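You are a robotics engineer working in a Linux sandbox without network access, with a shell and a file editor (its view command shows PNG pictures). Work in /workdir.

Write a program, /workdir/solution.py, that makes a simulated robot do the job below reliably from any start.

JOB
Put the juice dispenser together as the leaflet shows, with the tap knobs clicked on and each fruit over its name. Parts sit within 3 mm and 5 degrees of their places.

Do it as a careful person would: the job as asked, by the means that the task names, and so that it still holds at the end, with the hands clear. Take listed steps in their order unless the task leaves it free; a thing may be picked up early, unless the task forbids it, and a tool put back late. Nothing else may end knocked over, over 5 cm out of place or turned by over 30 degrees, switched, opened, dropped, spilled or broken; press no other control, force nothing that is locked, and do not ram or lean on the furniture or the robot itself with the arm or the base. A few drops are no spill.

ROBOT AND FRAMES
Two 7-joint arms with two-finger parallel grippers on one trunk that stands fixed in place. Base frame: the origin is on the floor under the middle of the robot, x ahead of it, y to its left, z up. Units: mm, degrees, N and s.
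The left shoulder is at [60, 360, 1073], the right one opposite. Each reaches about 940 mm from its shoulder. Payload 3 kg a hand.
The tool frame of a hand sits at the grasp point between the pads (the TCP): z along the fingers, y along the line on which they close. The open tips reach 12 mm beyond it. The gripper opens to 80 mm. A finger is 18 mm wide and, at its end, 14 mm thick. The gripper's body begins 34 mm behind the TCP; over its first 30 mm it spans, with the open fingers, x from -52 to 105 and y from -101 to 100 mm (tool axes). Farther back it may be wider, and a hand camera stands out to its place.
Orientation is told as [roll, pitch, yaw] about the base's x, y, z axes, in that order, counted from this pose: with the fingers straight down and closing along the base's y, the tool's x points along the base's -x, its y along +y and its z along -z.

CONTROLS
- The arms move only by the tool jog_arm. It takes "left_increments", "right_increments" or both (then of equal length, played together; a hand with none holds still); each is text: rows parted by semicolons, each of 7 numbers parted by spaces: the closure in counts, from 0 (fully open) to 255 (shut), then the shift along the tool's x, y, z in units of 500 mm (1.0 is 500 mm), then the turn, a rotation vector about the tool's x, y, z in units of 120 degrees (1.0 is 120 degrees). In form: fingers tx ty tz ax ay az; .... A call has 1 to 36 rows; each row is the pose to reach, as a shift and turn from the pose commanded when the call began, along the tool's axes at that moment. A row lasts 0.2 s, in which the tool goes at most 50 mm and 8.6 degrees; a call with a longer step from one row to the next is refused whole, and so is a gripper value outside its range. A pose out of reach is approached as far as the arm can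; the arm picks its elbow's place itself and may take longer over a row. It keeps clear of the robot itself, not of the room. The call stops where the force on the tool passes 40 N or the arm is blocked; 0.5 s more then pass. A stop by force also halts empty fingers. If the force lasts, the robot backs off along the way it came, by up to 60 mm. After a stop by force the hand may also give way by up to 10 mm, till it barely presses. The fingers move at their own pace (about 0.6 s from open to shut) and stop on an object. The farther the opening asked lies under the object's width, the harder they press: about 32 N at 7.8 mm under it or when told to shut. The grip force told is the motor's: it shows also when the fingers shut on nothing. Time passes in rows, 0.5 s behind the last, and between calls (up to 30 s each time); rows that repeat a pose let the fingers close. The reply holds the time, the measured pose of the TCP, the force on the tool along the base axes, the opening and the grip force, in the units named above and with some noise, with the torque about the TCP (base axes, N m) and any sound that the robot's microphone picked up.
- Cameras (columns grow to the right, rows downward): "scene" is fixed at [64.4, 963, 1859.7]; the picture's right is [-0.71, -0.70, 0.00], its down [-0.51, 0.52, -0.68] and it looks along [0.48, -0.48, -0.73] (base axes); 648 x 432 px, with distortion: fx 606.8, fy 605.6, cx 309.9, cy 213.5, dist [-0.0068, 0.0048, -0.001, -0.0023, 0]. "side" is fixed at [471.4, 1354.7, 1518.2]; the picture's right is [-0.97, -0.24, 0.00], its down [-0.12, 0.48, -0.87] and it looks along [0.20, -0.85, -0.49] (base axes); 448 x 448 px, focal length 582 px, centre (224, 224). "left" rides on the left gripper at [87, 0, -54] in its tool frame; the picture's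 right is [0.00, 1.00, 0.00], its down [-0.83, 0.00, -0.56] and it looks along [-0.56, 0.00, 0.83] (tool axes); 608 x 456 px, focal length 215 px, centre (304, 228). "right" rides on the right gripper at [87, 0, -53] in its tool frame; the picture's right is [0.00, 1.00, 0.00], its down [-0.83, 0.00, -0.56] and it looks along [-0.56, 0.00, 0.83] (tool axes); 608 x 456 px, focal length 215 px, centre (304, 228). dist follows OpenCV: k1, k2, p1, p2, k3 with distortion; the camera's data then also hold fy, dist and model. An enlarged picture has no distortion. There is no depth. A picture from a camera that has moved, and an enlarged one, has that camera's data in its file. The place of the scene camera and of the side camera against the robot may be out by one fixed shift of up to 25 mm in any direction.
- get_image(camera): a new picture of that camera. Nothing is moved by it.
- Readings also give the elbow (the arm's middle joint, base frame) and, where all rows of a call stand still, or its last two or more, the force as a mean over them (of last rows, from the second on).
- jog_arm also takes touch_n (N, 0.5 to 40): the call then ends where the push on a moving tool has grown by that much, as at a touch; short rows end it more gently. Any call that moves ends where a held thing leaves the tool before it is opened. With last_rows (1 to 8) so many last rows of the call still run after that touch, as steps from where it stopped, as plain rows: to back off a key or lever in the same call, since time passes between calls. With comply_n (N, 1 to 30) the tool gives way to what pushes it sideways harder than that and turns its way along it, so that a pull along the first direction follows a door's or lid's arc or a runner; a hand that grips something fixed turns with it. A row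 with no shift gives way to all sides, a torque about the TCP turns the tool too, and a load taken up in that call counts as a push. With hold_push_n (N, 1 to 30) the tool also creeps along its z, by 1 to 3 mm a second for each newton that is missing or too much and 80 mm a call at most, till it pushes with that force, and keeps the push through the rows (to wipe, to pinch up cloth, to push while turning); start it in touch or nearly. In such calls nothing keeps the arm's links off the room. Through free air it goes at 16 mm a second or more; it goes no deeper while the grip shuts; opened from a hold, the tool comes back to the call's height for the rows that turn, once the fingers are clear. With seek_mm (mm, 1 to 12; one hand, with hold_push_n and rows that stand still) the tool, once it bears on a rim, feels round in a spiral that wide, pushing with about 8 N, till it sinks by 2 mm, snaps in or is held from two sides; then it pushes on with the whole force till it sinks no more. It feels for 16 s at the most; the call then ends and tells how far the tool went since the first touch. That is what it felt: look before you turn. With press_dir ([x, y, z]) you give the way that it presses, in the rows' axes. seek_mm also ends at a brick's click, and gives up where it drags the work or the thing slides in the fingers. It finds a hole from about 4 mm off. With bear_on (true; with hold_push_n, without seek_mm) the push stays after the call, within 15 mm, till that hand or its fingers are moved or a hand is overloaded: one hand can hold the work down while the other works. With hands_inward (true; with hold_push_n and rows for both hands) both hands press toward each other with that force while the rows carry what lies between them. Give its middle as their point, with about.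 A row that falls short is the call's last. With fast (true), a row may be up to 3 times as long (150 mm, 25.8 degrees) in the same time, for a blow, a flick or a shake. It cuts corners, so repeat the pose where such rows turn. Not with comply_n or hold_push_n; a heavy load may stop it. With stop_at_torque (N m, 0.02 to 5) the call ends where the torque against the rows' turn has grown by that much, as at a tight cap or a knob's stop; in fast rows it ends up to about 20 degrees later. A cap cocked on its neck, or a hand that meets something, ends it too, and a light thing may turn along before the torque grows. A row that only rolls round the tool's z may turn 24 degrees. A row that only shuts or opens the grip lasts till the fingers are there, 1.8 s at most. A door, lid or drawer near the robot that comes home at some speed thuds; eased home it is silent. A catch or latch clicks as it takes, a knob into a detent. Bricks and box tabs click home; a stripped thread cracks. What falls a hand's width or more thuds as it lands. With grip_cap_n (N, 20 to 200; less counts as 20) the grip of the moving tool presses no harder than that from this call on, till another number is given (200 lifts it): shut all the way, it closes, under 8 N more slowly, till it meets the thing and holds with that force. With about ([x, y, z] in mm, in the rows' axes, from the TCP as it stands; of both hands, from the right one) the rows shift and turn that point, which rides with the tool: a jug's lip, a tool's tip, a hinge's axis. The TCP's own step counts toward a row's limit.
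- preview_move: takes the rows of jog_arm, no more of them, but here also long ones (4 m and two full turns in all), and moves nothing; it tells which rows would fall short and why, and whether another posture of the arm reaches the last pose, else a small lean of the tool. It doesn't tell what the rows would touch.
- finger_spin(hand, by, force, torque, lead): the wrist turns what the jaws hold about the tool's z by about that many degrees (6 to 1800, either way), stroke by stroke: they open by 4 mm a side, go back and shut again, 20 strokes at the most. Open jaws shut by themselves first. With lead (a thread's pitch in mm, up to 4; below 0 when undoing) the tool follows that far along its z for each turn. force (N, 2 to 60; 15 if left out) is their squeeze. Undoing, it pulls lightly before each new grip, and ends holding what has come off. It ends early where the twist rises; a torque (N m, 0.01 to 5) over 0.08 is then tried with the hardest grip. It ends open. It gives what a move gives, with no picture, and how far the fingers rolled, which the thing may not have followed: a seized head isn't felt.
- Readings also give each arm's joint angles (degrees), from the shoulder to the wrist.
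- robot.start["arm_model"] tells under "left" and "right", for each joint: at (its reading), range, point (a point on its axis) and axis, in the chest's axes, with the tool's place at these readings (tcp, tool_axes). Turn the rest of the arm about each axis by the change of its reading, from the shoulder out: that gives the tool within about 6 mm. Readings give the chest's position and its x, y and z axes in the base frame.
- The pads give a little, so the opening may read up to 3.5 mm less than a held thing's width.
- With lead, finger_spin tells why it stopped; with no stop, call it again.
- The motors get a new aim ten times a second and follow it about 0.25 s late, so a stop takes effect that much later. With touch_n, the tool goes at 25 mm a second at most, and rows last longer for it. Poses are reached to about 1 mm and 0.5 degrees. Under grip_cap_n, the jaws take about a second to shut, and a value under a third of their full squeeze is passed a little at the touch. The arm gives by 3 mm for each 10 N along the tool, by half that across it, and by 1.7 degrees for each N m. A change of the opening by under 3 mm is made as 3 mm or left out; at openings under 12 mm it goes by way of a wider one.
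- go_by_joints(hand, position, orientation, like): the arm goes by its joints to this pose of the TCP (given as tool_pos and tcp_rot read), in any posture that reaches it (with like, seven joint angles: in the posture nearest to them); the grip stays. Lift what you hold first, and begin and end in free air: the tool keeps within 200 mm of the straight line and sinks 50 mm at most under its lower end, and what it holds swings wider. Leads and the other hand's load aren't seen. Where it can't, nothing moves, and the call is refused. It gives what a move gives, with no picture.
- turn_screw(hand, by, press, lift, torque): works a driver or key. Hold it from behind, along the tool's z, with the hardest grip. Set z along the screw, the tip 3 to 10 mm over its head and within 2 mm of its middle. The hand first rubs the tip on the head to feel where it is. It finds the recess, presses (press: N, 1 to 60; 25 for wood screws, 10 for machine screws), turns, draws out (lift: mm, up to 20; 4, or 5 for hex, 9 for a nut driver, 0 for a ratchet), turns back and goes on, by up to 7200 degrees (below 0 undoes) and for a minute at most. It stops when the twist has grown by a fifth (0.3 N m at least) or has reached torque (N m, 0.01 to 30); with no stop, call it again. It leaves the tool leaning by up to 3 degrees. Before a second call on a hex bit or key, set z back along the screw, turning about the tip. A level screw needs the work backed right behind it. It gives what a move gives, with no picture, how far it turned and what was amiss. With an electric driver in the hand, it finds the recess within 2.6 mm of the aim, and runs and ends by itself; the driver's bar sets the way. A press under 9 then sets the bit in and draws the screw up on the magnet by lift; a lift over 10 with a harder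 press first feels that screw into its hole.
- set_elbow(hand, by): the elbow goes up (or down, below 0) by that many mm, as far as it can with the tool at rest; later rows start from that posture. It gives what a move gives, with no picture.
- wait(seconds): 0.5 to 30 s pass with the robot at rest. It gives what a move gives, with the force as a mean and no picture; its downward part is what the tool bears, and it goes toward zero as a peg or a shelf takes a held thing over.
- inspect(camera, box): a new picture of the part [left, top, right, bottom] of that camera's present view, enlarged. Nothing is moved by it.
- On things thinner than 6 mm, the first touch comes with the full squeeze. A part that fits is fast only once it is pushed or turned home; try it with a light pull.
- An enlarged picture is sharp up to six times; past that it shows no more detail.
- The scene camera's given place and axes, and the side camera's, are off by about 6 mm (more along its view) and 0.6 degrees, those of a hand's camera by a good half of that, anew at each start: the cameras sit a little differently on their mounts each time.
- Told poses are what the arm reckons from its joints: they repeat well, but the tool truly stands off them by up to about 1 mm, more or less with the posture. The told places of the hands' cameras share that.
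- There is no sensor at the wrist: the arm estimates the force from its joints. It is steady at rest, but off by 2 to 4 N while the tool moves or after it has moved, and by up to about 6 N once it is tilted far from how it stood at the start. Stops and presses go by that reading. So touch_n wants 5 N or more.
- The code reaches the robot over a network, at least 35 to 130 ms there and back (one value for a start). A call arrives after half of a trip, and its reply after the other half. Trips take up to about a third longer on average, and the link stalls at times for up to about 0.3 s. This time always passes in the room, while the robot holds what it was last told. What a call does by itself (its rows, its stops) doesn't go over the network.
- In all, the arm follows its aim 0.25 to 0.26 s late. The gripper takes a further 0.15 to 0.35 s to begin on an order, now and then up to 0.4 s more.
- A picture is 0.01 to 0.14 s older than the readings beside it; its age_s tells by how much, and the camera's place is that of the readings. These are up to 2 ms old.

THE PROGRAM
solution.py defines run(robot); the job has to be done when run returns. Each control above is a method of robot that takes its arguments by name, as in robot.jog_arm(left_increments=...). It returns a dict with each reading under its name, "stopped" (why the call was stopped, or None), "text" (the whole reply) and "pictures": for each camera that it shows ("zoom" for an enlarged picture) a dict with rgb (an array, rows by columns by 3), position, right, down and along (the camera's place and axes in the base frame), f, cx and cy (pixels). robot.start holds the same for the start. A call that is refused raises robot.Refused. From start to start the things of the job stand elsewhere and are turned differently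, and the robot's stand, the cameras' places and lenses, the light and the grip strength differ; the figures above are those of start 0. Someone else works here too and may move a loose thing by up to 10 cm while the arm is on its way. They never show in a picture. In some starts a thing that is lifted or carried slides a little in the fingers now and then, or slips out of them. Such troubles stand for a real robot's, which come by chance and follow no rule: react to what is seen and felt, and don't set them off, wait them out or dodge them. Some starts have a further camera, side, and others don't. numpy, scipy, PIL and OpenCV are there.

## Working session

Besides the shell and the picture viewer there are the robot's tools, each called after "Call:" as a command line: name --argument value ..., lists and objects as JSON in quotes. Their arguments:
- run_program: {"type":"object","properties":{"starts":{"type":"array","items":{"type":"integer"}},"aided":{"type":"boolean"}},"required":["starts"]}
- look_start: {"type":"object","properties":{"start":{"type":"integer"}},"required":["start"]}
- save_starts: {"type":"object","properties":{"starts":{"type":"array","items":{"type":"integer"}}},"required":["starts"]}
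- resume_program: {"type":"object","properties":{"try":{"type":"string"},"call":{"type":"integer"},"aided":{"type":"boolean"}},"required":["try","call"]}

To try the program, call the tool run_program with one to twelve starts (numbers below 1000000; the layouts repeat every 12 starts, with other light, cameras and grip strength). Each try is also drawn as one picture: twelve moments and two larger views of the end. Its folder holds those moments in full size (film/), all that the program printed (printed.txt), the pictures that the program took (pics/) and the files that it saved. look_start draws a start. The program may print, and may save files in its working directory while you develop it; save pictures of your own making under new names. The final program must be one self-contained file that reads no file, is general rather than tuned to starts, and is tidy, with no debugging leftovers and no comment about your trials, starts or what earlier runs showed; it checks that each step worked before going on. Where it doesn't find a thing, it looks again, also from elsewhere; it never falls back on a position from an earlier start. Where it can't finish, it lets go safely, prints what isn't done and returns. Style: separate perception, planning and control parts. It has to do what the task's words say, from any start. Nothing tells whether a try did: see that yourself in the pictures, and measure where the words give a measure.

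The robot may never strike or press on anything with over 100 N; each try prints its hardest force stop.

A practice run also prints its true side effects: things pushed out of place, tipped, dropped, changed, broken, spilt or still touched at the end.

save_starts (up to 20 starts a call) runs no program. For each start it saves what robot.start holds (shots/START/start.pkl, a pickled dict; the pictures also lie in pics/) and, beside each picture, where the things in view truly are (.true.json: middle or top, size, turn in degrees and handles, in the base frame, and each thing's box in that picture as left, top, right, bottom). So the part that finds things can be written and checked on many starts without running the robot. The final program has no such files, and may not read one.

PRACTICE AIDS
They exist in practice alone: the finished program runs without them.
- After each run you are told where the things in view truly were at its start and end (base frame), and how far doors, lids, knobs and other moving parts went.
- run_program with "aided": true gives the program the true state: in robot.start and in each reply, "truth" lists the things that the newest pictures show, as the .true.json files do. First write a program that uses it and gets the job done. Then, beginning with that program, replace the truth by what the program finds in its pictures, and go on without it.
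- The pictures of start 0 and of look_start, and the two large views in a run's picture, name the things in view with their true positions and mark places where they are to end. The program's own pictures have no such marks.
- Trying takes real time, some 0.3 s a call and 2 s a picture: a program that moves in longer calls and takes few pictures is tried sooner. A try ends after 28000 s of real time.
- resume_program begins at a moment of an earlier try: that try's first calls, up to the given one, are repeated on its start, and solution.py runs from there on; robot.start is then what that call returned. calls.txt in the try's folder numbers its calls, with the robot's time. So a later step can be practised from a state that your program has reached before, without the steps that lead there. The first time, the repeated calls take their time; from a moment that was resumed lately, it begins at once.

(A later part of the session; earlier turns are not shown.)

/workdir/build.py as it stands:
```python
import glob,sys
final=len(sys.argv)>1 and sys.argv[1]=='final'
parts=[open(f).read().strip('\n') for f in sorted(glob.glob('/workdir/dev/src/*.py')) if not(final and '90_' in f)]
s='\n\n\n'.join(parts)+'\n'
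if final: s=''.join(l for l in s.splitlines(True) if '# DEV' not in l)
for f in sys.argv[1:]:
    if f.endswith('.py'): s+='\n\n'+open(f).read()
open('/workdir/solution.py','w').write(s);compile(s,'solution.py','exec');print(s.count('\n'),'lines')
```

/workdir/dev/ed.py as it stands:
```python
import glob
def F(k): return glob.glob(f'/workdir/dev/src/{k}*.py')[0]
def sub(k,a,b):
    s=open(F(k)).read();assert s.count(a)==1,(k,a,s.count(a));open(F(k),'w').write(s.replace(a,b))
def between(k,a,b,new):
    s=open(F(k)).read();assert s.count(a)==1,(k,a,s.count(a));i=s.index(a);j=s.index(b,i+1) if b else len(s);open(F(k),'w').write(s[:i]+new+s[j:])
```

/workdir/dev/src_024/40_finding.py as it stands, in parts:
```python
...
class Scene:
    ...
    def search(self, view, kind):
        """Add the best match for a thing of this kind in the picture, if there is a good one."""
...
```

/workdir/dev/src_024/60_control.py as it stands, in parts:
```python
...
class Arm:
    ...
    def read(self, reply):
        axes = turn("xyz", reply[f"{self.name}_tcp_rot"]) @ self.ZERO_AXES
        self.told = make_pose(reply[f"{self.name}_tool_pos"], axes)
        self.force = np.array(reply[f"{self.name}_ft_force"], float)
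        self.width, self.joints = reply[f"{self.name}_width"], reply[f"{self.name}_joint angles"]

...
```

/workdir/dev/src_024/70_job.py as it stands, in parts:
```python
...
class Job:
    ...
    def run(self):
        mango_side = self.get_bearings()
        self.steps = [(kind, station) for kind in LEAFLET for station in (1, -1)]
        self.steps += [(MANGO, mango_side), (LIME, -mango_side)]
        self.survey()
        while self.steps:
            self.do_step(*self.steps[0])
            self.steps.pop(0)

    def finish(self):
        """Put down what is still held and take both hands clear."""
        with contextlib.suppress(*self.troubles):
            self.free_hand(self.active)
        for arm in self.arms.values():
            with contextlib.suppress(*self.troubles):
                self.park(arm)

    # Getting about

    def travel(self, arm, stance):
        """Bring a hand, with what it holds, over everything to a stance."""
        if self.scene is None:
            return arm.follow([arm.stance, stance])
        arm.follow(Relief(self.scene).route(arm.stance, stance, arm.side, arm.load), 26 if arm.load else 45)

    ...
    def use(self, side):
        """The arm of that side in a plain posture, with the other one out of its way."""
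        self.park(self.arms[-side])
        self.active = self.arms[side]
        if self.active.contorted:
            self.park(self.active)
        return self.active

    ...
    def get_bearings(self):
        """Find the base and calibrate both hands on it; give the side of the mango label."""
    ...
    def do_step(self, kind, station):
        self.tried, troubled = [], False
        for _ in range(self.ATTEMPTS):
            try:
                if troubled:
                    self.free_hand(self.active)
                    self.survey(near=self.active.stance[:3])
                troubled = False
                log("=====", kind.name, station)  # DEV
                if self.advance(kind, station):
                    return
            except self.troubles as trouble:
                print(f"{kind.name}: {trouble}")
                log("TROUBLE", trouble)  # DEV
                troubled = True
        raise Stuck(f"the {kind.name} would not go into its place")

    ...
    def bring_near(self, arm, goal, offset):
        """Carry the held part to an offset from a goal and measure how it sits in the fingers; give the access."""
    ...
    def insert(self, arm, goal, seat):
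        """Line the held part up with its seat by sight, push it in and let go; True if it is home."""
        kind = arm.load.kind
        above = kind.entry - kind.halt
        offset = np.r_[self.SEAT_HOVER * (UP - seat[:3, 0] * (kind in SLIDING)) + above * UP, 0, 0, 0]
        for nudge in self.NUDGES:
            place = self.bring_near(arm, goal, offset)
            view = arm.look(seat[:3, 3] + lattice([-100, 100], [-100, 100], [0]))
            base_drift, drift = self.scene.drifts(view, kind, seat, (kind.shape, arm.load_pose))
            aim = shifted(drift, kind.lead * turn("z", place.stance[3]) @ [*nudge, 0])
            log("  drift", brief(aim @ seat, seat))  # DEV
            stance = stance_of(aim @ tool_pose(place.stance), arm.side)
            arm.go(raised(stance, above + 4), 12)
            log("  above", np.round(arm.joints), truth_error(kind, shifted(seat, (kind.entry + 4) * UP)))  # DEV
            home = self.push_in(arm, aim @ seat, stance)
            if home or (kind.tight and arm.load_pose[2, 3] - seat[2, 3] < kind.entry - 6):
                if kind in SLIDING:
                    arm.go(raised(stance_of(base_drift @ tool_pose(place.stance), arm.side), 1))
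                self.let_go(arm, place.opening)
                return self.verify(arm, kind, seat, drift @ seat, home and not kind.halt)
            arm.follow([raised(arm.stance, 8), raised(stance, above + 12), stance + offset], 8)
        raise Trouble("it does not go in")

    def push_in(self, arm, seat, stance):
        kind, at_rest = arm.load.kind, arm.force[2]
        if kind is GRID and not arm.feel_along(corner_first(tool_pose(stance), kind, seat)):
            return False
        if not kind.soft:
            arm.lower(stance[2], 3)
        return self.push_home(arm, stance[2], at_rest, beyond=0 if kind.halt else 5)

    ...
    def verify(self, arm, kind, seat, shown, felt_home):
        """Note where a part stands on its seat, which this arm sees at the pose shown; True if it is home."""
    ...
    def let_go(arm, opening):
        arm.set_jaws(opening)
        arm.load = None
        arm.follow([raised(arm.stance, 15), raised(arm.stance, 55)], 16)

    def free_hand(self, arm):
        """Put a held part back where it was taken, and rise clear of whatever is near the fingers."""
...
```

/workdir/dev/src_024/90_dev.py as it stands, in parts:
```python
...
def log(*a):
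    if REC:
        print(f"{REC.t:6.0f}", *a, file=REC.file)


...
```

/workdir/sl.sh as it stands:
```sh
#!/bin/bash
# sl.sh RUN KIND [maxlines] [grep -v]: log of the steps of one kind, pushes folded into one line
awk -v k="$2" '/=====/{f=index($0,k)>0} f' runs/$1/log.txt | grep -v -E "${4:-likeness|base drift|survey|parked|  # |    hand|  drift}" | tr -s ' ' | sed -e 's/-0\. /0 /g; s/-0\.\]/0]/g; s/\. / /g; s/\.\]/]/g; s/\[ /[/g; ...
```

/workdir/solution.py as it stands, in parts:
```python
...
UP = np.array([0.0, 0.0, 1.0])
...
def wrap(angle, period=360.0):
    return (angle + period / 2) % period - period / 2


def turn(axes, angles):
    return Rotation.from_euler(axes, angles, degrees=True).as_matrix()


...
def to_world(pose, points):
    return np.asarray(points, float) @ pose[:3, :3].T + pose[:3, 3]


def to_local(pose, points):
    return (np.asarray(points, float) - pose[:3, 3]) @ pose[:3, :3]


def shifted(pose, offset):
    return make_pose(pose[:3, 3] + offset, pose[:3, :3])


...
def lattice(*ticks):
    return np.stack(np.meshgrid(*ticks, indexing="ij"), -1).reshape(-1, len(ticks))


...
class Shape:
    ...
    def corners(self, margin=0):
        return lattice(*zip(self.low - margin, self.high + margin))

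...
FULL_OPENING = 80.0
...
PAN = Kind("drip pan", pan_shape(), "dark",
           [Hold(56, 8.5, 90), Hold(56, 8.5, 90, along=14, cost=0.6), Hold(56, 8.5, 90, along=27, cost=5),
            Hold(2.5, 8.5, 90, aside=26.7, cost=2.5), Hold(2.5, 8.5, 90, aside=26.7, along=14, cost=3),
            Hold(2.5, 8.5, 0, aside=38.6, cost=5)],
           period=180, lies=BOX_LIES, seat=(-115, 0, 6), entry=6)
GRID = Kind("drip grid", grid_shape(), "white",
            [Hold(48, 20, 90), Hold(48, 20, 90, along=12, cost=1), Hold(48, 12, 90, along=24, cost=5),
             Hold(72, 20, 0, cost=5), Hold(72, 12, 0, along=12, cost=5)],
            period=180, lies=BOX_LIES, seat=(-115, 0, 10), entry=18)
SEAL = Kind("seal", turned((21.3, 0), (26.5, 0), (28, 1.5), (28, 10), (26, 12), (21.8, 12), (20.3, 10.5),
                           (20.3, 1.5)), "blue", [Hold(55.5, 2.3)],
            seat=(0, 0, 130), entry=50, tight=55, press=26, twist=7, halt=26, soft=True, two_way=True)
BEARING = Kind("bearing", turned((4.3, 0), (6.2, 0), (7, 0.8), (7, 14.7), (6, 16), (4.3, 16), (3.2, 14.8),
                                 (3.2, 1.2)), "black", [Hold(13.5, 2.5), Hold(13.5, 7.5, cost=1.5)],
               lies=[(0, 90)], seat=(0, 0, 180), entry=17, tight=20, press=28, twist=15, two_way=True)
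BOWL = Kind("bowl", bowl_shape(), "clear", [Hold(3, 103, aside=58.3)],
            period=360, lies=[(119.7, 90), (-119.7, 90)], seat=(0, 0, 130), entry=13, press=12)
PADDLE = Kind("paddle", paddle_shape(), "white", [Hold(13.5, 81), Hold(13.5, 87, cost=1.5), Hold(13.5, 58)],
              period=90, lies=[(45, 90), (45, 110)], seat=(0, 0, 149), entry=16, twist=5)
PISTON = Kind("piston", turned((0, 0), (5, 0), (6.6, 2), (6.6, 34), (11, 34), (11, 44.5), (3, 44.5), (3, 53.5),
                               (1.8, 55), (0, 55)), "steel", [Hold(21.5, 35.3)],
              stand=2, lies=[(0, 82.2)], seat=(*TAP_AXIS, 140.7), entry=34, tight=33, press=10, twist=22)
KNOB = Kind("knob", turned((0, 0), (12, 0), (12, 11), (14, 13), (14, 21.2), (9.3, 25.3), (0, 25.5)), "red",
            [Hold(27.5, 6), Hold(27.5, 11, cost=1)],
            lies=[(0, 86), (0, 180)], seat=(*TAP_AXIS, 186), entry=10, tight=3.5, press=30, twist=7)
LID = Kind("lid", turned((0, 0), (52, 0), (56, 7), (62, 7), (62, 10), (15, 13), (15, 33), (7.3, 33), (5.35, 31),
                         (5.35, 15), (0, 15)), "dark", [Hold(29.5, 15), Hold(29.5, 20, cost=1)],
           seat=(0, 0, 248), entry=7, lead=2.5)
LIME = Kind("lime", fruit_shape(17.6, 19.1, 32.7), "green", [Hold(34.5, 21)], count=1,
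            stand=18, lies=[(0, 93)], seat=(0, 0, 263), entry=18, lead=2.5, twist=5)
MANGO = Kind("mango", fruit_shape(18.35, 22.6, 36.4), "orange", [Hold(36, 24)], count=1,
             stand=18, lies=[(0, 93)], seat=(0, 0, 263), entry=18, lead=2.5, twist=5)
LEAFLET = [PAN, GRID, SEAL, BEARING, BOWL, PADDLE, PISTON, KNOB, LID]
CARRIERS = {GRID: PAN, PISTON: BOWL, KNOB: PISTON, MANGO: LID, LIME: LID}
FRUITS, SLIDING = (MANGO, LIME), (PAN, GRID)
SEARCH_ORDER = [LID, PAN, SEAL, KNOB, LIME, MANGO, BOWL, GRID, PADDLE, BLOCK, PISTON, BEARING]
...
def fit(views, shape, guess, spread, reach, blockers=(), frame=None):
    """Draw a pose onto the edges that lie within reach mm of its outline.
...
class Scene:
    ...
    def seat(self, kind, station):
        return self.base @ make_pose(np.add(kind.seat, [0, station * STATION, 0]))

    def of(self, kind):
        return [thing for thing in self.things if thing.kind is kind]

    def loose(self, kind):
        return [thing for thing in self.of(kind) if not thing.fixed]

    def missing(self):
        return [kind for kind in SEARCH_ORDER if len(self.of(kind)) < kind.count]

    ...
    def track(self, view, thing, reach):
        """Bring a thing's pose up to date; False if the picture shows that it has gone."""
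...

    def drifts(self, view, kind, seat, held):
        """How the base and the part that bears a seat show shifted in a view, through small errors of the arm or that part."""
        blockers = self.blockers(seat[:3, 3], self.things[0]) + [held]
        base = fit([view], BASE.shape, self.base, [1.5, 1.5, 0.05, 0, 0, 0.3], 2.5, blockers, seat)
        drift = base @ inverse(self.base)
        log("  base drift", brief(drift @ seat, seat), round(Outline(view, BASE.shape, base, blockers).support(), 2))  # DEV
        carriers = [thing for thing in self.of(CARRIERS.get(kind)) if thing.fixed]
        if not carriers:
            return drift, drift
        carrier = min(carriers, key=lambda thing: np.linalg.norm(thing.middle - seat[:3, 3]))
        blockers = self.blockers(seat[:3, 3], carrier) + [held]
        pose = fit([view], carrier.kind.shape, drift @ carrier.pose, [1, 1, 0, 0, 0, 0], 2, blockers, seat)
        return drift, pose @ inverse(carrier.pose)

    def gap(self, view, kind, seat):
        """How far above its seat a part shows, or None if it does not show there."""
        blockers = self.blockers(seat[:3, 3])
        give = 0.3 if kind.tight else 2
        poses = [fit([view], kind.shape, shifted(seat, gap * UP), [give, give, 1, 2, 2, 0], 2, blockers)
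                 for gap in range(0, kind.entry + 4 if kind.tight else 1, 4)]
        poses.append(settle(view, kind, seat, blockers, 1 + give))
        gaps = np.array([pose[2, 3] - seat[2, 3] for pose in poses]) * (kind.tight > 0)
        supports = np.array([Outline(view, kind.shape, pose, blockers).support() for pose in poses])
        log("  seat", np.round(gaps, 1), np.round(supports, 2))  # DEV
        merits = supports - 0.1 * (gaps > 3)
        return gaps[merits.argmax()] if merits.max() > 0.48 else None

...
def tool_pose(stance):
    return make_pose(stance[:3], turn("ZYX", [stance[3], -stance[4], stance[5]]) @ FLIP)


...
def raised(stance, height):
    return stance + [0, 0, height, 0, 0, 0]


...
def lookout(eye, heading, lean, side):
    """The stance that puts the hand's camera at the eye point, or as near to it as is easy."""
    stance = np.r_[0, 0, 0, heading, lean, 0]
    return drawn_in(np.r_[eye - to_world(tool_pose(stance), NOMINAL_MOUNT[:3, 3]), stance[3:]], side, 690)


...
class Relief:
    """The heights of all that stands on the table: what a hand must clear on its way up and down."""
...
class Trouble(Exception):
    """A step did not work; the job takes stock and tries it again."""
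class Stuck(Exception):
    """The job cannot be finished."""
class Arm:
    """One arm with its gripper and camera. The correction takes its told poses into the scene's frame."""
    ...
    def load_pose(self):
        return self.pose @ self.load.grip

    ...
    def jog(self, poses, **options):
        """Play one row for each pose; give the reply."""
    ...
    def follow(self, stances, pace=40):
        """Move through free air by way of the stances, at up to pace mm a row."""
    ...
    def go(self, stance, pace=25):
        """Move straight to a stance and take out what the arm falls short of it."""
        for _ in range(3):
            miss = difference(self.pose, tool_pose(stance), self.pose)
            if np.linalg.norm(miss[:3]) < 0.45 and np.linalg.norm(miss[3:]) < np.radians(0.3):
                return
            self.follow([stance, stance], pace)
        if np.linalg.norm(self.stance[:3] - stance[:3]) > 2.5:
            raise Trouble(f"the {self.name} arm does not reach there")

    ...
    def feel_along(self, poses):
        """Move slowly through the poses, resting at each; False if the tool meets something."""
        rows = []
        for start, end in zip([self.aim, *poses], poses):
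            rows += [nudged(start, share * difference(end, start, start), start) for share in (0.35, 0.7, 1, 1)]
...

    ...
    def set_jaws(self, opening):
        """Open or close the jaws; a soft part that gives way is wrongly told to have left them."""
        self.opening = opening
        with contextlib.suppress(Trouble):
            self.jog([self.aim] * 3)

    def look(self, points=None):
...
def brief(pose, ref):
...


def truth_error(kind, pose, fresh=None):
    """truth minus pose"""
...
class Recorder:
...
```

View /workdir/runs/024_start15/film.png

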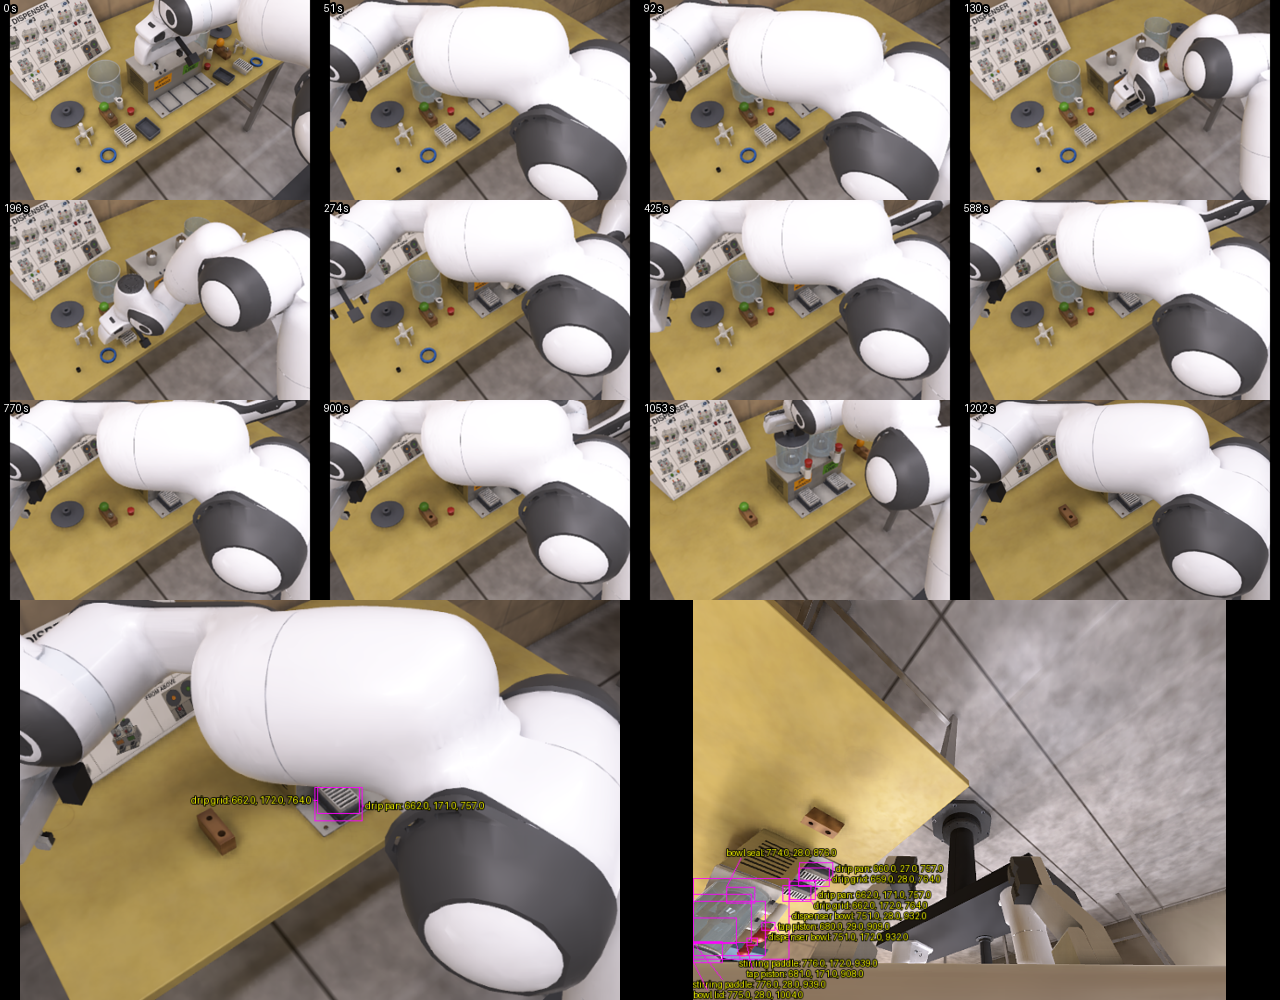

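```bash
cd /workdir; rm -rf dev/src_024; cp -r dev/src dev/src_024; ./sl.sh 024_start15 "pan 1" 12; ./sl.sh 024_start15 "grid 1" 12;  ./sl.sh 024_start15 "lid 1" 14;  ./sl.sh 024_start15 "mango" 24; ./sl.sh 024_start22 knob 30; ./sl.sh 024_start22 seal 60 'likeness|base drift|parked|  # |    hand|  drift|push|seat'
```

```text
 96 ===== drip pan 1
 96 move 1 [588 318 762 187 -10] [180 -10] 3.9 0 1 64.0
 110 track d[-0.7 -1.2 0] r[0 0 0] | truth [0.9 -0.1 0.1] tilt 0 yaw -83.0
 117 grip 55.4 [16 31 -8 134 14 5 2]
 121 in hand d[0.1 0 0.1] r[0 0.6 0] | truth [0.5 0.4 0] tilt 0 yaw -90.0
 126 above [30 37 -11 118 9 15 13] | truth [-1.1 -0.3 0.1] tilt 1 yaw -90.0
   push 768.3:0,0,0 767.7:-2,-1,8 w55.4
 129 gap -0.1 False
 134 seat [0 0] [0.93 0.93]
 134 left d 0.0 | truth [-0.1 -0.3 0.1] tilt 0 yaw -90.0
 179 ===== drip grid 1
 188 move 1 [614 399 773 183 -10] [180 -10] 2.1 0 1 62.0
 196 track d[-0.9 -0.2 0] r[0 0 0] | truth [1.9 -0.2 0.1] tilt 0 yaw -88.0
 202 grip 47.2 [7 32 -8 130 22 10 -18]
 206 in hand d[-0.7 0.1 0.6] r[0 -0.3 0.2] | truth [1.1 -0.5 1.4] tilt 0 yaw -90.0
 210 above [35 34 -16 118 14 21 9] | truth [0.9 -0.3 0.1] tilt 0 yaw -90.0
   push 784.4:0,-1,0 783.7:0,0,9 w47.2
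 221 gap -0.6 False
 226 seat [0 0] [0.88 0.93]
 226 left d -0.0 | truth [1.9 -0.3 0.1] tilt 0 yaw -90.0
 1010 ===== lid 1
 1019 untwist [14 25 -46 91 18 72 -36]
 1021 -> [-24 19 -1 92 0 70 -25]
 1021 move 1 [839 522 774 15 22] [0 22] 1.1 0 1 43.5
 1029 track d[-0.2 -0.4 0] r[0 0 0] | truth [1.6 -0.9 0.1] tilt 0 yaw -93.0
 1035 grip 29.4 [-3 61 -10 76 17 22 -186]
 1044 in hand d[-0.1 0 0.3] r[0 -0.1 0] | truth [-0.4 -0.7 0.3] tilt 0 yaw -109.0
 1046 in hand d[0 0 0.1] r[0 0 0] | truth [-0.5 -1.1 0.6] tilt 0 yaw -123.0
 1051 above [23 26 -10 96 8 37 -185] | truth [0.9 -0.5 1.1] tilt 0 yaw -124.0
   push 1022.4:0,0,0 1022.3:-1,0,7 w29.4
 1054 gap -0.4 False
 1058 seat [0 0] [0.93 0.92]
 1058 left d -0.0 | truth [0.9 -0.5 0.1] tilt 0 yaw -124.0
 1103 ===== mango 1
 1103 move -1 [755 -206 797 15 44] [30 44] 9.2 0 0 50.0
 1113 track d[-0.4 0.3 0] r[0 0 0] | truth [0.3 0.3 0.1] tilt 0 yaw -90.0
 1120 grip 34.6 [33 57 -34 102 -46 -31 -119]
 1129 in hand d[0 -0.1 -0.1] r[0 -0.1 0] | truth [-0.5 -0.3 0.2] tilt 0 yaw -75.0
 1134 above [19 56 32 57 -49 33 -150] | truth [1.9 -0.5 0.1] tilt 1 yaw -75.0
   push 1042.2:2,0,2 1041.9:2,0,5 1041.9:3,0,8 w34.6
 1139 gap -0.0 False
 1144 seat [0 0] [1 0.95]
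 1144 left d 0.0 | truth [1.9 -0.5 0.1] tilt 0 yaw -75.0
 945 ===== knob 1
 955 untwist [6 21 -37 93 13 70 -168]
 957 -> [-25 18 0 94 0 69 -160]
 957 move 1 [711 200 760 120 -20] [165 -20] 2.6 0 0 41.5
 966 track d[0.2 -0.8 0] r[0 0 0] 
 971 grip 26.7 [7 45 8 105 30 19 -76]
 976 in hand d[0.1 0 -0.2] r[0 0 0] 
 981 above [42 24 -17 111 7 27 6] 
 982 ! touch
   push 953.3:0,2,-1 948.5:0,0,0 947.2:-1,1,2 947.1:-3,2,8 w26.7
 987 gap 1.3 False
   push 947.1:-3,2,8 w26.7
 989 ! None ['heard: snap']
 989 gap 0.2 True
 993 seat [0.2 0.3 9.4 11.1 0] [0.96 0.96 0.4 0.2 0.97]
 993 left d 3.637978807091713e-12 
 993 ===== knob -1
 1002 untwist [5 21 -35 93 13 70 -48]
 1004 -> [-24 18 -1 93 0 70 -41]
 1004 move -1 [709 -180 760 -120 -30] [-165 -30] 7.1 0 0 41.5
 1014 track d[-0.4 0.7 0] r[0 0 0] 
 1020 grip 26.7 [-2 47 19 106 44 12 -92]
 1025 in hand d[0 0 -0.5] r[0 -0.1 0] 
 1030 above [49 24 -24 118 8 11 7] 
 1031 ! touch
   push 953.7:0,0,1 948.8:0,-1,-1 947.2:-2,0,7 947:-1,0,7 w26.7
 1036 gap 1.6 False
   push 947:-1,0,7 946.9:-5,1,16 w26.7
 1039 ! None ['heard: snap']
 1039 gap 0.1 True
 246 ===== seal 1
 255 move 1 [611 354 755 0 12] [0 12] 0.5 0 0 69.5
 266 track d[-0.1 0.2 0] r[0 0 0] | truth [-0.5 0.4 0.4] tilt 0 yaw -92.0
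 272 ! LEFT TOOL
 272 grip 39.6 [-6 34 3 131 -20 3 -163]
 274 ! LEFT TOOL
 274 TROUBLE it slipped out of the fingers
 281 found seal 0.8 [611 354 746] 0 | truth [-0.3 0 0.4] tilt 0 yaw -91.0
 281 survey [610 354 740] missing []
 281 ===== seal 1
 281 move 1 [611 354 755 30 12] [15 12] 0.7 0 0 69.5
 291 track d[-0.5 0.4 0] r[0 0 0] | truth [0.2 -0.4 0.4] tilt 0 yaw -91.0
 298 grip 39.3 [-20 36 16 126 -59 16 -102]
 304 in hand d[0 0.1 0.2] r[-0.1 0 0.1] | truth [-0.4 0.4 0.2] tilt 0 yaw -106.0
 307 in hand d[0 0 0] r[0 0 0.1] | truth [-0.1 -0.1 0.9] tilt 0 yaw -121.0
 312 above [-4 49 38 77 -40 55 -138] | truth [0.2 1 -1.6] tilt 2 yaw -121.0
 328 gap 0.9 False
 334 gap -0.2 False
 338 left d 24.713573593457454 | truth [1.2 0 25.4] tilt 2 yaw -121.0
 338 ===== seal 1
 338 regrip [773 72 887 -15 44 0] 8.3 69.5 24.8
 350 grip 54.6 [2 43 18 93 -83 9 -105]
 367 gap 0.6 False
 372 gap -0.2 False
 377 left d -0.3737825456198607 | truth [1.2 0 0.4] tilt 0 yaw -122.0
 377 ===== seal -1
 386 move -1 [596 -393 755 0 12] [0 12] 0.6 0 0 69.5
 395 TROUBLE it is no longer where it was
 401 found seal 0.93 [596 -313 746] 0 | truth [0.2 0.1 0.4] tilt 0 yaw -72.0
 401 survey [595 -393 740] missing []
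 401 ===== seal -1
 401 move -1 [595 -313 755 0 12] [0 12] 0.5 0 0 69.5
 410 track d[-0.1 -0.2 0] r[0 0 0] | truth [0.3 0.2 0.4] tilt 0 yaw -72.0
 416 ! LEFT TOOL
 416 grip 39.3 [-4 33 4 132 -36 4 -146]
 423 in hand d[0 0 -0.4] r[0 0 0.2] | truth [0.1 -0.7 -0.2] tilt 1 yaw -71.0
 428 above [8 44 21 78 -25 51 -144] | truth [-0.5 1 -0.6] tilt 0 yaw -71.0
 444 gap -0.6 False
 444 gap -0.6 False
 448 left d 26.03915521481383 | truth [0.5 1 25.4] tilt 1 yaw -69.0
 448 ===== seal -1
 448 regrip [774 -71 887 -45 38 0] 8.2 69.5 26.1
 460 grip 54.3 [31 46 -4 78 -44 53 -80]
 481 gap 1.4 False
 486 gap 0.4 False
 491 left d -0.028167979816885236 | truth [0.5 1 0.4] tilt 0 yaw -69.0
```

```bash
cd /workdir && cat > dev/dr.py <<'EOF'
import re,glob,sys,numpy as np,collections
np.set_printoptions(precision=2,suppress=True,linewidth=190)
V=lambda s:np.array(s.split(),float)
D=collections.defaultdict(list)
for f in sorted(sum((glob.glob(f'/workdir/runs/{r}_*/log.txt') for r in sys.argv[1:]),[])):
    e=None
    for l in open(f):
        if m:=re.search(r'===== (.*) (-?1)$',l.strip()): k=m[1];e=None
        elif m:=re.search(r'in hand .*truth \[(.*?)\]',l): e=V(m[1])
        elif m:=re.search(r'base drift d\[(.*?)\]',l): b=V(m[1])
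        elif m:=re.search(r'  drift d\[(.*?)\]',l): d=V(m[1])
        elif (m:=re.search(r'above .*truth \[(.*?)\]',l)) and e is not None and abs(V(m[1])).max()<6:
            a=V(m[1]);D[k].append(np.r_[(a-d)[:2],(a-d+b)[:2],a[:2]]);e=None
print('kind: error with no drift | base drift | carrier drift')
for k,v in D.items():
    v=np.array(v);print(k.ljust(10),len(v),'mean',v.mean(0),'sd',v.std(0),'max',abs(v).max(0))
EOF
python3 dev/dr.py 022 024; grep -E "drift|=====" runs/024_start15/log.txt | head -12
```

```text
kind: error with no drift | base drift | carrier drift
drip pan   31 mean [0.25 0.02 0.18 0.02 0.18 0.02] sd [0.57 0.66 0.74 0.66 0.74 0.66] max [1.4 1.2 1.5 1.6 1.5 1.6]
drip grid  29 mean [ 0.16  0.02 -0.02  0.05  0.33  0.07] sd [0.7  0.5  0.88 0.53 1.08 0.85] max [1.8 1.2 2.6 1.5 2.2 1.6]
seal       28 mean [-0.2  -0.17  0.41  0.03  0.41  0.03] sd [0.64 0.53 0.76 0.93 0.76 0.93] max [1.5 1.3 1.9 1.9 1.9 1.9]
bearing    28 mean [-0.06 -0.02  0.3  -0.04  0.3  -0.04] sd [0.61 0.59 0.85 0.84 0.85 0.84] max [1.3 1.6 1.9 2.3 1.9 2.3]
bowl       27 mean [-0.04  0.14  0.66  0.06  0.66  0.06] sd [0.59 0.72 0.54 1.12 0.54 1.12] max [1.2 1.5 1.7 2.4 1.7 2.4]
paddle     26 mean [ 0.26 -0.22  1.01 -0.37  1.01 -0.37] sd [0.7  0.65 0.81 0.67 0.81 0.67] max [1.7 1.4 2.5 1.9 2.5 1.9]
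piston     13 mean [-0.26 -0.09  0.42 -0.1   0.65  0.12] sd [0.52 0.58 0.58 0.75 0.57 0.89] max [1.3 1.  1.4 1.3 1.4 1.7]
lid        22 mean [-0.42 -0.24  0.63 -0.13  0.63 -0.13] sd [0.47 0.59 0.6  0.85 0.6  0.85] max [1.4 1.4 1.9 1.9 1.9 1.9]
mango      16 mean [ 0.16  0.16  1.44  0.54  1.81 -0.12] sd [0.63 0.72 0.84 0.99 1.4  1.16] max [1.3 1.5 2.6 2.1 4.9 1.9]
    96 ===== drip pan 1
   121   base drift d[-0.8 -0.6  0.1] r[-0.  -0.  -0.1] 0.81
   121   drift d[-0.8 -0.6  0.1] r[-0.  -0.  -0.1]
   134 ===== drip pan -1
   164   base drift d[-0.9 -0.   0.2] r[ 0. -0. -0.] 0.7
   164   drift d[-0.9 -0.   0.2] r[ 0. -0. -0.]
   179 ===== drip grid 1
   206   base drift d[ 1.6 -0.2 -0.1] r[ 0.   0.  -0.1] 0.64
   206   drift d[ 0.6  0.2 -0.1] r[ 0.   0.  -0.1]
   226 ===== drip grid -1
   255   base drift d[-0.6 -0.1  0.1] r[ 0. -0.  0.] 0.81
   255   drift d[-1.1 -0.5  0.1] r[ 0. -0.  0.]
```

```bash
cd /workdir && cat > dev/dr.py <<'EOF'
import re,glob,sys,numpy as np,collections
np.set_printoptions(precision=2,suppress=True,linewidth=190)
V=lambda s:np.array(s.split(),float)
D=collections.defaultdict(list);BE=[]
for f in sorted(sum((glob.glob(f'/workdir/runs/{r}_*/log.txt') for r in sys.argv[1:]),[])):
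    e=None;B=np.mean([np.r_[V(m[1]),float(m[2])] for m in re.finditer(r' base -?1 \[(.*?)\] (\S+)',open(f).read())],0);be=B[:2]-[775,round(B[1],-2)];BE.append(np.r_[be,B[2]-740,B[3]])
    for l in open(f):
        if m:=re.search(r'===== (.*) (-?1)$',l.strip()): k=m[1];e=None
        elif m:=re.search(r'in hand .*truth \[(.*?)\]',l): e=V(m[1])
        elif m:=re.search(r'base drift d\[(.*?)\]',l): b=V(m[1])
        elif m:=re.search(r'  drift d\[(.*?)\]',l): d=V(m[1])
        elif (m:=re.search(r'above .*truth \[(.*?)\]',l)) and e is not None and abs(V(m[1])).max()<4:
            a=V(m[1])+np.r_[be,0];D[k].append(np.r_[(a-d)[:2],(a-d+b/2)[:2],(a-d+b)[:2],a[:2]]);e=None
print('base est error',np.mean(BE,0),np.std(BE,0))
print('kind: error with no drift | half | base drift | carrier drift')
D['all']=sum(D.values(),[])
for k,v in D.items():
    v=np.array(v);print(k.ljust(10),len(v),'mean',v.mean(0),'sd',v.std(0),'max',abs(v).max(0).round(1))
EOF
python3 dev/dr.py 022 024
```

```text
base est error [-0.28 -0.21 -0.38  0.01] [0.35 0.58 0.4  0.11]
kind: error with no drift | half | base drift | carrier drift
drip pan   31 mean [-0.03 -0.19 -0.07 -0.18 -0.1  -0.18 -0.1  -0.18] sd [0.69 0.7  0.65 0.62 0.72 0.59 0.72 0.59] max [1.5 1.5 1.3 1.4 1.2 1.4 1.2 1.4]
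drip grid  29 mean [-0.12 -0.17 -0.2  -0.15 -0.29 -0.14  0.06 -0.12] sd [0.63 0.76 0.68 0.68 0.81 0.63 1.05 0.93] max [1.7 1.6 2.1 1.6 2.5 1.6 2.2 2.3]
seal       27 mean [-0.47 -0.32 -0.16 -0.25  0.15 -0.18  0.15 -0.18] sd [0.55 0.57 0.56 0.49 0.64 0.55 0.64 0.55] max [1.4 1.5 1.2 1.3 1.2 1.  1.2 1. ]
bearing    28 mean [-0.32 -0.18 -0.14 -0.2   0.04 -0.21  0.04 -0.21] sd [0.48 0.77 0.57 0.66 0.78 0.72 0.78 0.72] max [1.5 2.  1.8 1.7 2.2 2.  2.2 2. ]
bowl       26 mean [-0.32 -0.08  0.03 -0.13  0.38 -0.19  0.38 -0.19] sd [0.69 0.77 0.64 0.73 0.62 0.87 0.62 0.87] max [1.4 1.9 1.7 1.5 2.1 2.  2.1 2. ]
paddle     26 mean [ 0.02 -0.38  0.4  -0.46  0.77 -0.53  0.77 -0.53] sd [0.69 0.83 0.71 0.62 0.78 0.51 0.78 0.51] max [1.5 2.  1.7 1.5 2.2 1.  2.2 1. ]
piston     13 mean [-0.5  -0.25 -0.16 -0.26  0.18 -0.26  0.41 -0.04] sd [0.49 0.61 0.49 0.61 0.5  0.63 0.48 0.82] max [1.1 1.6 0.9 1.5 1.3 1.5 1.1 2.3]
lid        22 mean [-0.6  -0.33 -0.07 -0.27  0.46 -0.21  0.46 -0.21] sd [0.52 0.74 0.55 0.67 0.64 0.8  0.64 0.8 ] max [2.  2.1 1.4 1.5 1.3 2.  1.3 2. ]
mango      14 mean [-0.01  0.11  0.6   0.3   1.22  0.5   1.41 -0.2 ] sd [0.76 1.04 0.83 1.05 0.93 1.14 1.32 1.38] max [1.3 2.1 2.  2.2 2.8 2.4 4.1 2. ]
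all        216 mean [-0.25 -0.21 -0.   -0.2   0.24 -0.18  0.32 -0.21] sd [0.65 0.76 0.68 0.69 0.83 0.74 0.89 0.8 ] max [2.  2.1 2.1 2.2 2.8 2.4 4.1 2.3]
```

```bash
cd /workdir && cat > dev/dr2.py <<'EOF'
import re,glob,sys,numpy as np,collections
np.set_printoptions(precision=2,suppress=True,linewidth=190)
V=lambda s:np.array(s.split(),float)
D=collections.defaultdict(list)
C={'drip grid':'drip pan','piston':'piston','mango':'lid'}
for f in sorted(sum((glob.glob(f'/workdir/runs/{r}_*/log.txt') for r in sys.argv[1:]),[])):
    L={};R=[]
    for l in open(f):
        if m:=re.search(r'===== (.*) (-?1)$',l.strip()): k,st=m[1],m[2];first=True
        elif m:=re.search(r'left d .*truth \[(.*?)\]',l): L[k,st]=V(m[1])
        elif m:=re.search(r'  drift d\[(.*?)\]',l): d=V(m[1])
        elif (m:=re.search(r'above .*truth \[(.*?)\]',l)) and first and abs(V(m[1])).max()<5 and k in C: R.append((k,st,V(m[1]),d));first=False
    for k,st,a,d in R:
        if (C[k],st) in L and abs(L[C[k],st]).max()<5: a=a-L[C[k],st];D[k].append(np.r_[(a-d)[:2],(a-d/2)[:2],a[:2]])
print('vs carrier: none | half | full')
for k,v in D.items():
    v=np.array(v);print(k.ljust(10),len(v),'mean',v.mean(0),'rms',np.sqrt((v**2).mean(0)),'max',abs(v).max(0).round(1))
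EOF
python3 dev/dr2.py 022 024; grep -h -A12 "===== knob" runs/02[24]_*/log.txt | grep "  drift" | awk '{$1="";print}' | cut -d'r' -f2 | tr '\n' ' '
```

```text
vs carrier: none | half | full
drip grid  29 mean [-0.52  0.16 -0.43  0.18 -0.34  0.21] rms [1.37 0.95 1.06 0.78 0.95 0.74] max [2.6 2.  2.8 1.6 3.  2. ]
piston     13 mean [-0.29 -0.14  0.16 -0.03  0.62  0.08] rms [0.84 0.64 0.77 0.64 0.96 0.73] max [2.2 1.5 1.6 1.2 2.  1. ]
mango      11 mean [-0.69  0.58 -0.12  0.34  0.45  0.09] rms [1.   1.22 0.73 0.96 0.9  0.9 ] max [1.5 2.1 1.4 2.  2.  2. ]
```

```bash
cd /workdir && cat > /tmp/e.py <<'EOF'
exec(open('/workdir/dev/ed.py').read())
between('40','    def drifts(','    def gap(','''    def carrier_offset(self, view, kind, seat, held):
        """How far the part that bears a seat stands off its place, as a mean of what is seen and expected."""
        carrier = min(self.of(CARRIERS[kind]), key=lambda thing: np.linalg.norm(thing.middle - seat[:3, 3]))
        blockers = self.blockers(seat[:3, 3], carrier) + [held]
        pose = fit([view], carrier.kind.shape, carrier.pose, [1.5, 1.5, 0, 0, 0, 0], 2.5, blockers)
        return 0.7 * (pose[:3, 3] - carrier.pose[:3, 3])

''')
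sub('60','''        with contextlib.suppress(Trouble):
            self.jog([self.aim] * 3)
''','''        for _ in range(3):
            with contextlib.suppress(Trouble):
                self.jog([self.aim] * 3)
                break
''')
sub('20','FRUITS, SLIDING = (MANGO, LIME), (PAN, GRID)','FRUITS, AT_WALL = (MANGO, LIME), (PAN, GRID)\nWITH_PLAY = (*AT_WALL, LID, *FRUITS)')
between('70','''        offset = np.r_[self.SEAT_HOVER''','''    def push_in(''','''        hover = np.r_[self.SEAT_HOVER * (UP - seat[:3, 0] * (kind in AT_WALL)) + above * UP, 0, 0, 0]
        for nudge in self.NUDGES:
            place, offset = self.bring_near(arm, goal, hover), np.zeros(3)
            if kind in CARRIERS:
                view = arm.look(seat[:3, 3] + lattice([-80, 80], [-80, 80], [0]))
                offset = self.scene.carrier_offset(view, kind, seat, (kind.shape, arm.load_pose))
            aim = offset + kind.lead * turn("z", place.stance[3]) @ [*nudge, 0]
            log("  drift", brief(shifted(seat, aim), seat))  # DEV
            stance = place.stance + [*aim, 0, 0, 0]
            arm.go(raised(stance, above + 4), 12)
            log("  above", np.round(arm.joints), truth_error(kind, shifted(seat, (kind.entry + 4) * UP)))  # DEV
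            home = self.push_in(arm, shifted(seat, aim), stance)
            if home and kind in WITH_PLAY:
                self.centre(arm, raised(place.stance, 0.7), seat)
            if home or (kind.tight and arm.load_pose[2, 3] - seat[2, 3] < kind.entry - 6):
                self.let_go(arm, place.opening)
                return self.verify(arm, kind, seat, shifted(seat, offset), home and not kind.halt)
            arm.follow([raised(arm.stance, 8), raised(stance, above + 12), stance + hover], 8)
        raise Trouble("it does not go in")

    @staticmethod
    def centre(arm, stance, seat):
        """Bring a part to the middle of its play; a grid takes its pan there by a stroke either way."""
        if arm.load.kind is GRID:
            arm.feel_along([shifted(tool_pose(stance), stroke * seat[:3, 0]) for stroke in (1.3, -1.3)])
        arm.feel_along([tool_pose(stance)])

''')
sub('70','''            self.steps.pop(0)

''','''            self.steps.pop(0)
        self.review()

    def review(self):
        """Look at the finished dispenser from the front, in case a later step has disturbed an earlier one."""
        arm = self.use(self.active.side)
        arm.opening = FULL_OPENING
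        self.travel(arm, lookout(to_world(self.scene.base, [-270, 0, 340]), 180 * arm.side, -20, arm.side))
        for kinds in ((GRID,), (KNOB,), (LID, *FRUITS)):
            things = [thing for kind in kinds for thing in self.scene.of(kind)]
            view = arm.look(np.vstack([to_world(thing.pose, thing.kind.shape.corners(10)) for thing in things]))
            for thing in things:
                pose = thing.pose
                if not self.scene.track(view, thing, 5) or np.linalg.norm(thing.pose[:3, 3] - pose[:3, 3]) > 5:
                    print(f"Not done: a {thing.kind.name} no longer shows in its place.")

''')
EOF
python3 /tmp/e.py
cat > dev/drop.py <<'EOF'
DROPS = {PAN: 1, GRID: 1, SEAL: .6, BEARING: 1, BOWL: .25, PADDLE: .7, PISTON: .6, KNOB: 1, LID: .5, MANGO: 1, LIME: 1}
def run(robot):
    robot = Recorder(robot); job = Job(robot); robot.job = job
    rng = np.random.default_rng(int(abs(sum(robot.start["left_joint angles"]) + sum(robot.start["right_tool_pos"])) * 10))
    state = dict(armed=False)
    travel = job.travel
    def dropping(arm, stance):
        if not (arm.load and state["armed"]):
            return travel(arm, stance)
        state["armed"] = False
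        path = [arm.stance]
        route = Relief(job.scene).route(arm.stance, stance, arm.side, arm.load)
        path[0][3] = route[0][3] + wrap(path[0][3] - route[0][3])
        for s in route:
            c = np.abs(s - path[-1]); n = int(max(np.linalg.norm(c[:3]) / 26, (np.hypot(*c[3:5]) + c[5]) / 7.8)) + 1
            path.extend(np.linspace(path[-1], s, n + 1)[1:])
        path += path[-1:] * 3
        k = int(rng.integers(1, len(path) - 5))
        if k > 1: arm.follow(path[1:k], 27)
        kind = arm.load.kind
        log("DROP", kind.name, np.round(to_local(job.scene.base, tool_pose(path[k + 1])[:3, 3])), k, len(path))
        arm.opening = min(arm.load.hold.width + 16, 80); arm.load = None
        with contextlib.suppress(Trouble):
            arm.jog([tool_pose(s) for s in path[k:k + 4]])
        robot.wait(seconds=2)
        raise Trouble("test drop")
    job.travel = dropping
    look = Arm.look
    def counted(arm, points=None):
        return look(arm, points)
    survey = job.survey
    def short_survey(near=None, height=350):
        refresh, n = job.scene.refresh, [0]
        def counting(view, search=True):
            if n[0] >= 6: raise Stuck("not found in six views")
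            n[0] += 1
            return refresh(view, search)
        job.scene.refresh = counting
        try: survey(near, height)
        finally: del job.scene.refresh
    side = job.get_bearings()
    job.survey(); job.survey = short_survey
    failed = set()
    needs = {GRID: PAN, BOWL: SEAL, PADDLE: BEARING, PISTON: BOWL, KNOB: PISTON, LID: BOWL, MANGO: LID, LIME: LID}
    for kind, st in [(k, s) for k in LEAFLET for s in (1, -1)] + [(MANGO, side), (LIME, -side)]:
        if (needs.get(kind), st) in failed or not job.scene.loose(kind):
            failed.add((kind, st)); continue
        state["armed"] = dropped = rng.random() < DROPS[kind]
        try:
            job.do_step(kind, st); result = "ok"
        except Stuck as e:
            result = f"FAILED {e}"; failed.add((kind, st))
            with contextlib.suppress(Trouble): job.free_hand(job.active)
            for k in job.scene.missing(): k.count = len(job.scene.of(k))
        log("RESULT", kind.name, st, dropped, result)
    job.finish()
EOF
sed -i 's/                print(f"{kind.name}: {trouble}")/                print(f"{kind.name}: {trouble}")/' dev/src/70_job.py
python3 build.py dev/drop.py && sed -i 's/^                print(f"{kind.name}: {trouble}")$//' solution.py
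```

```text
2094 lines
```

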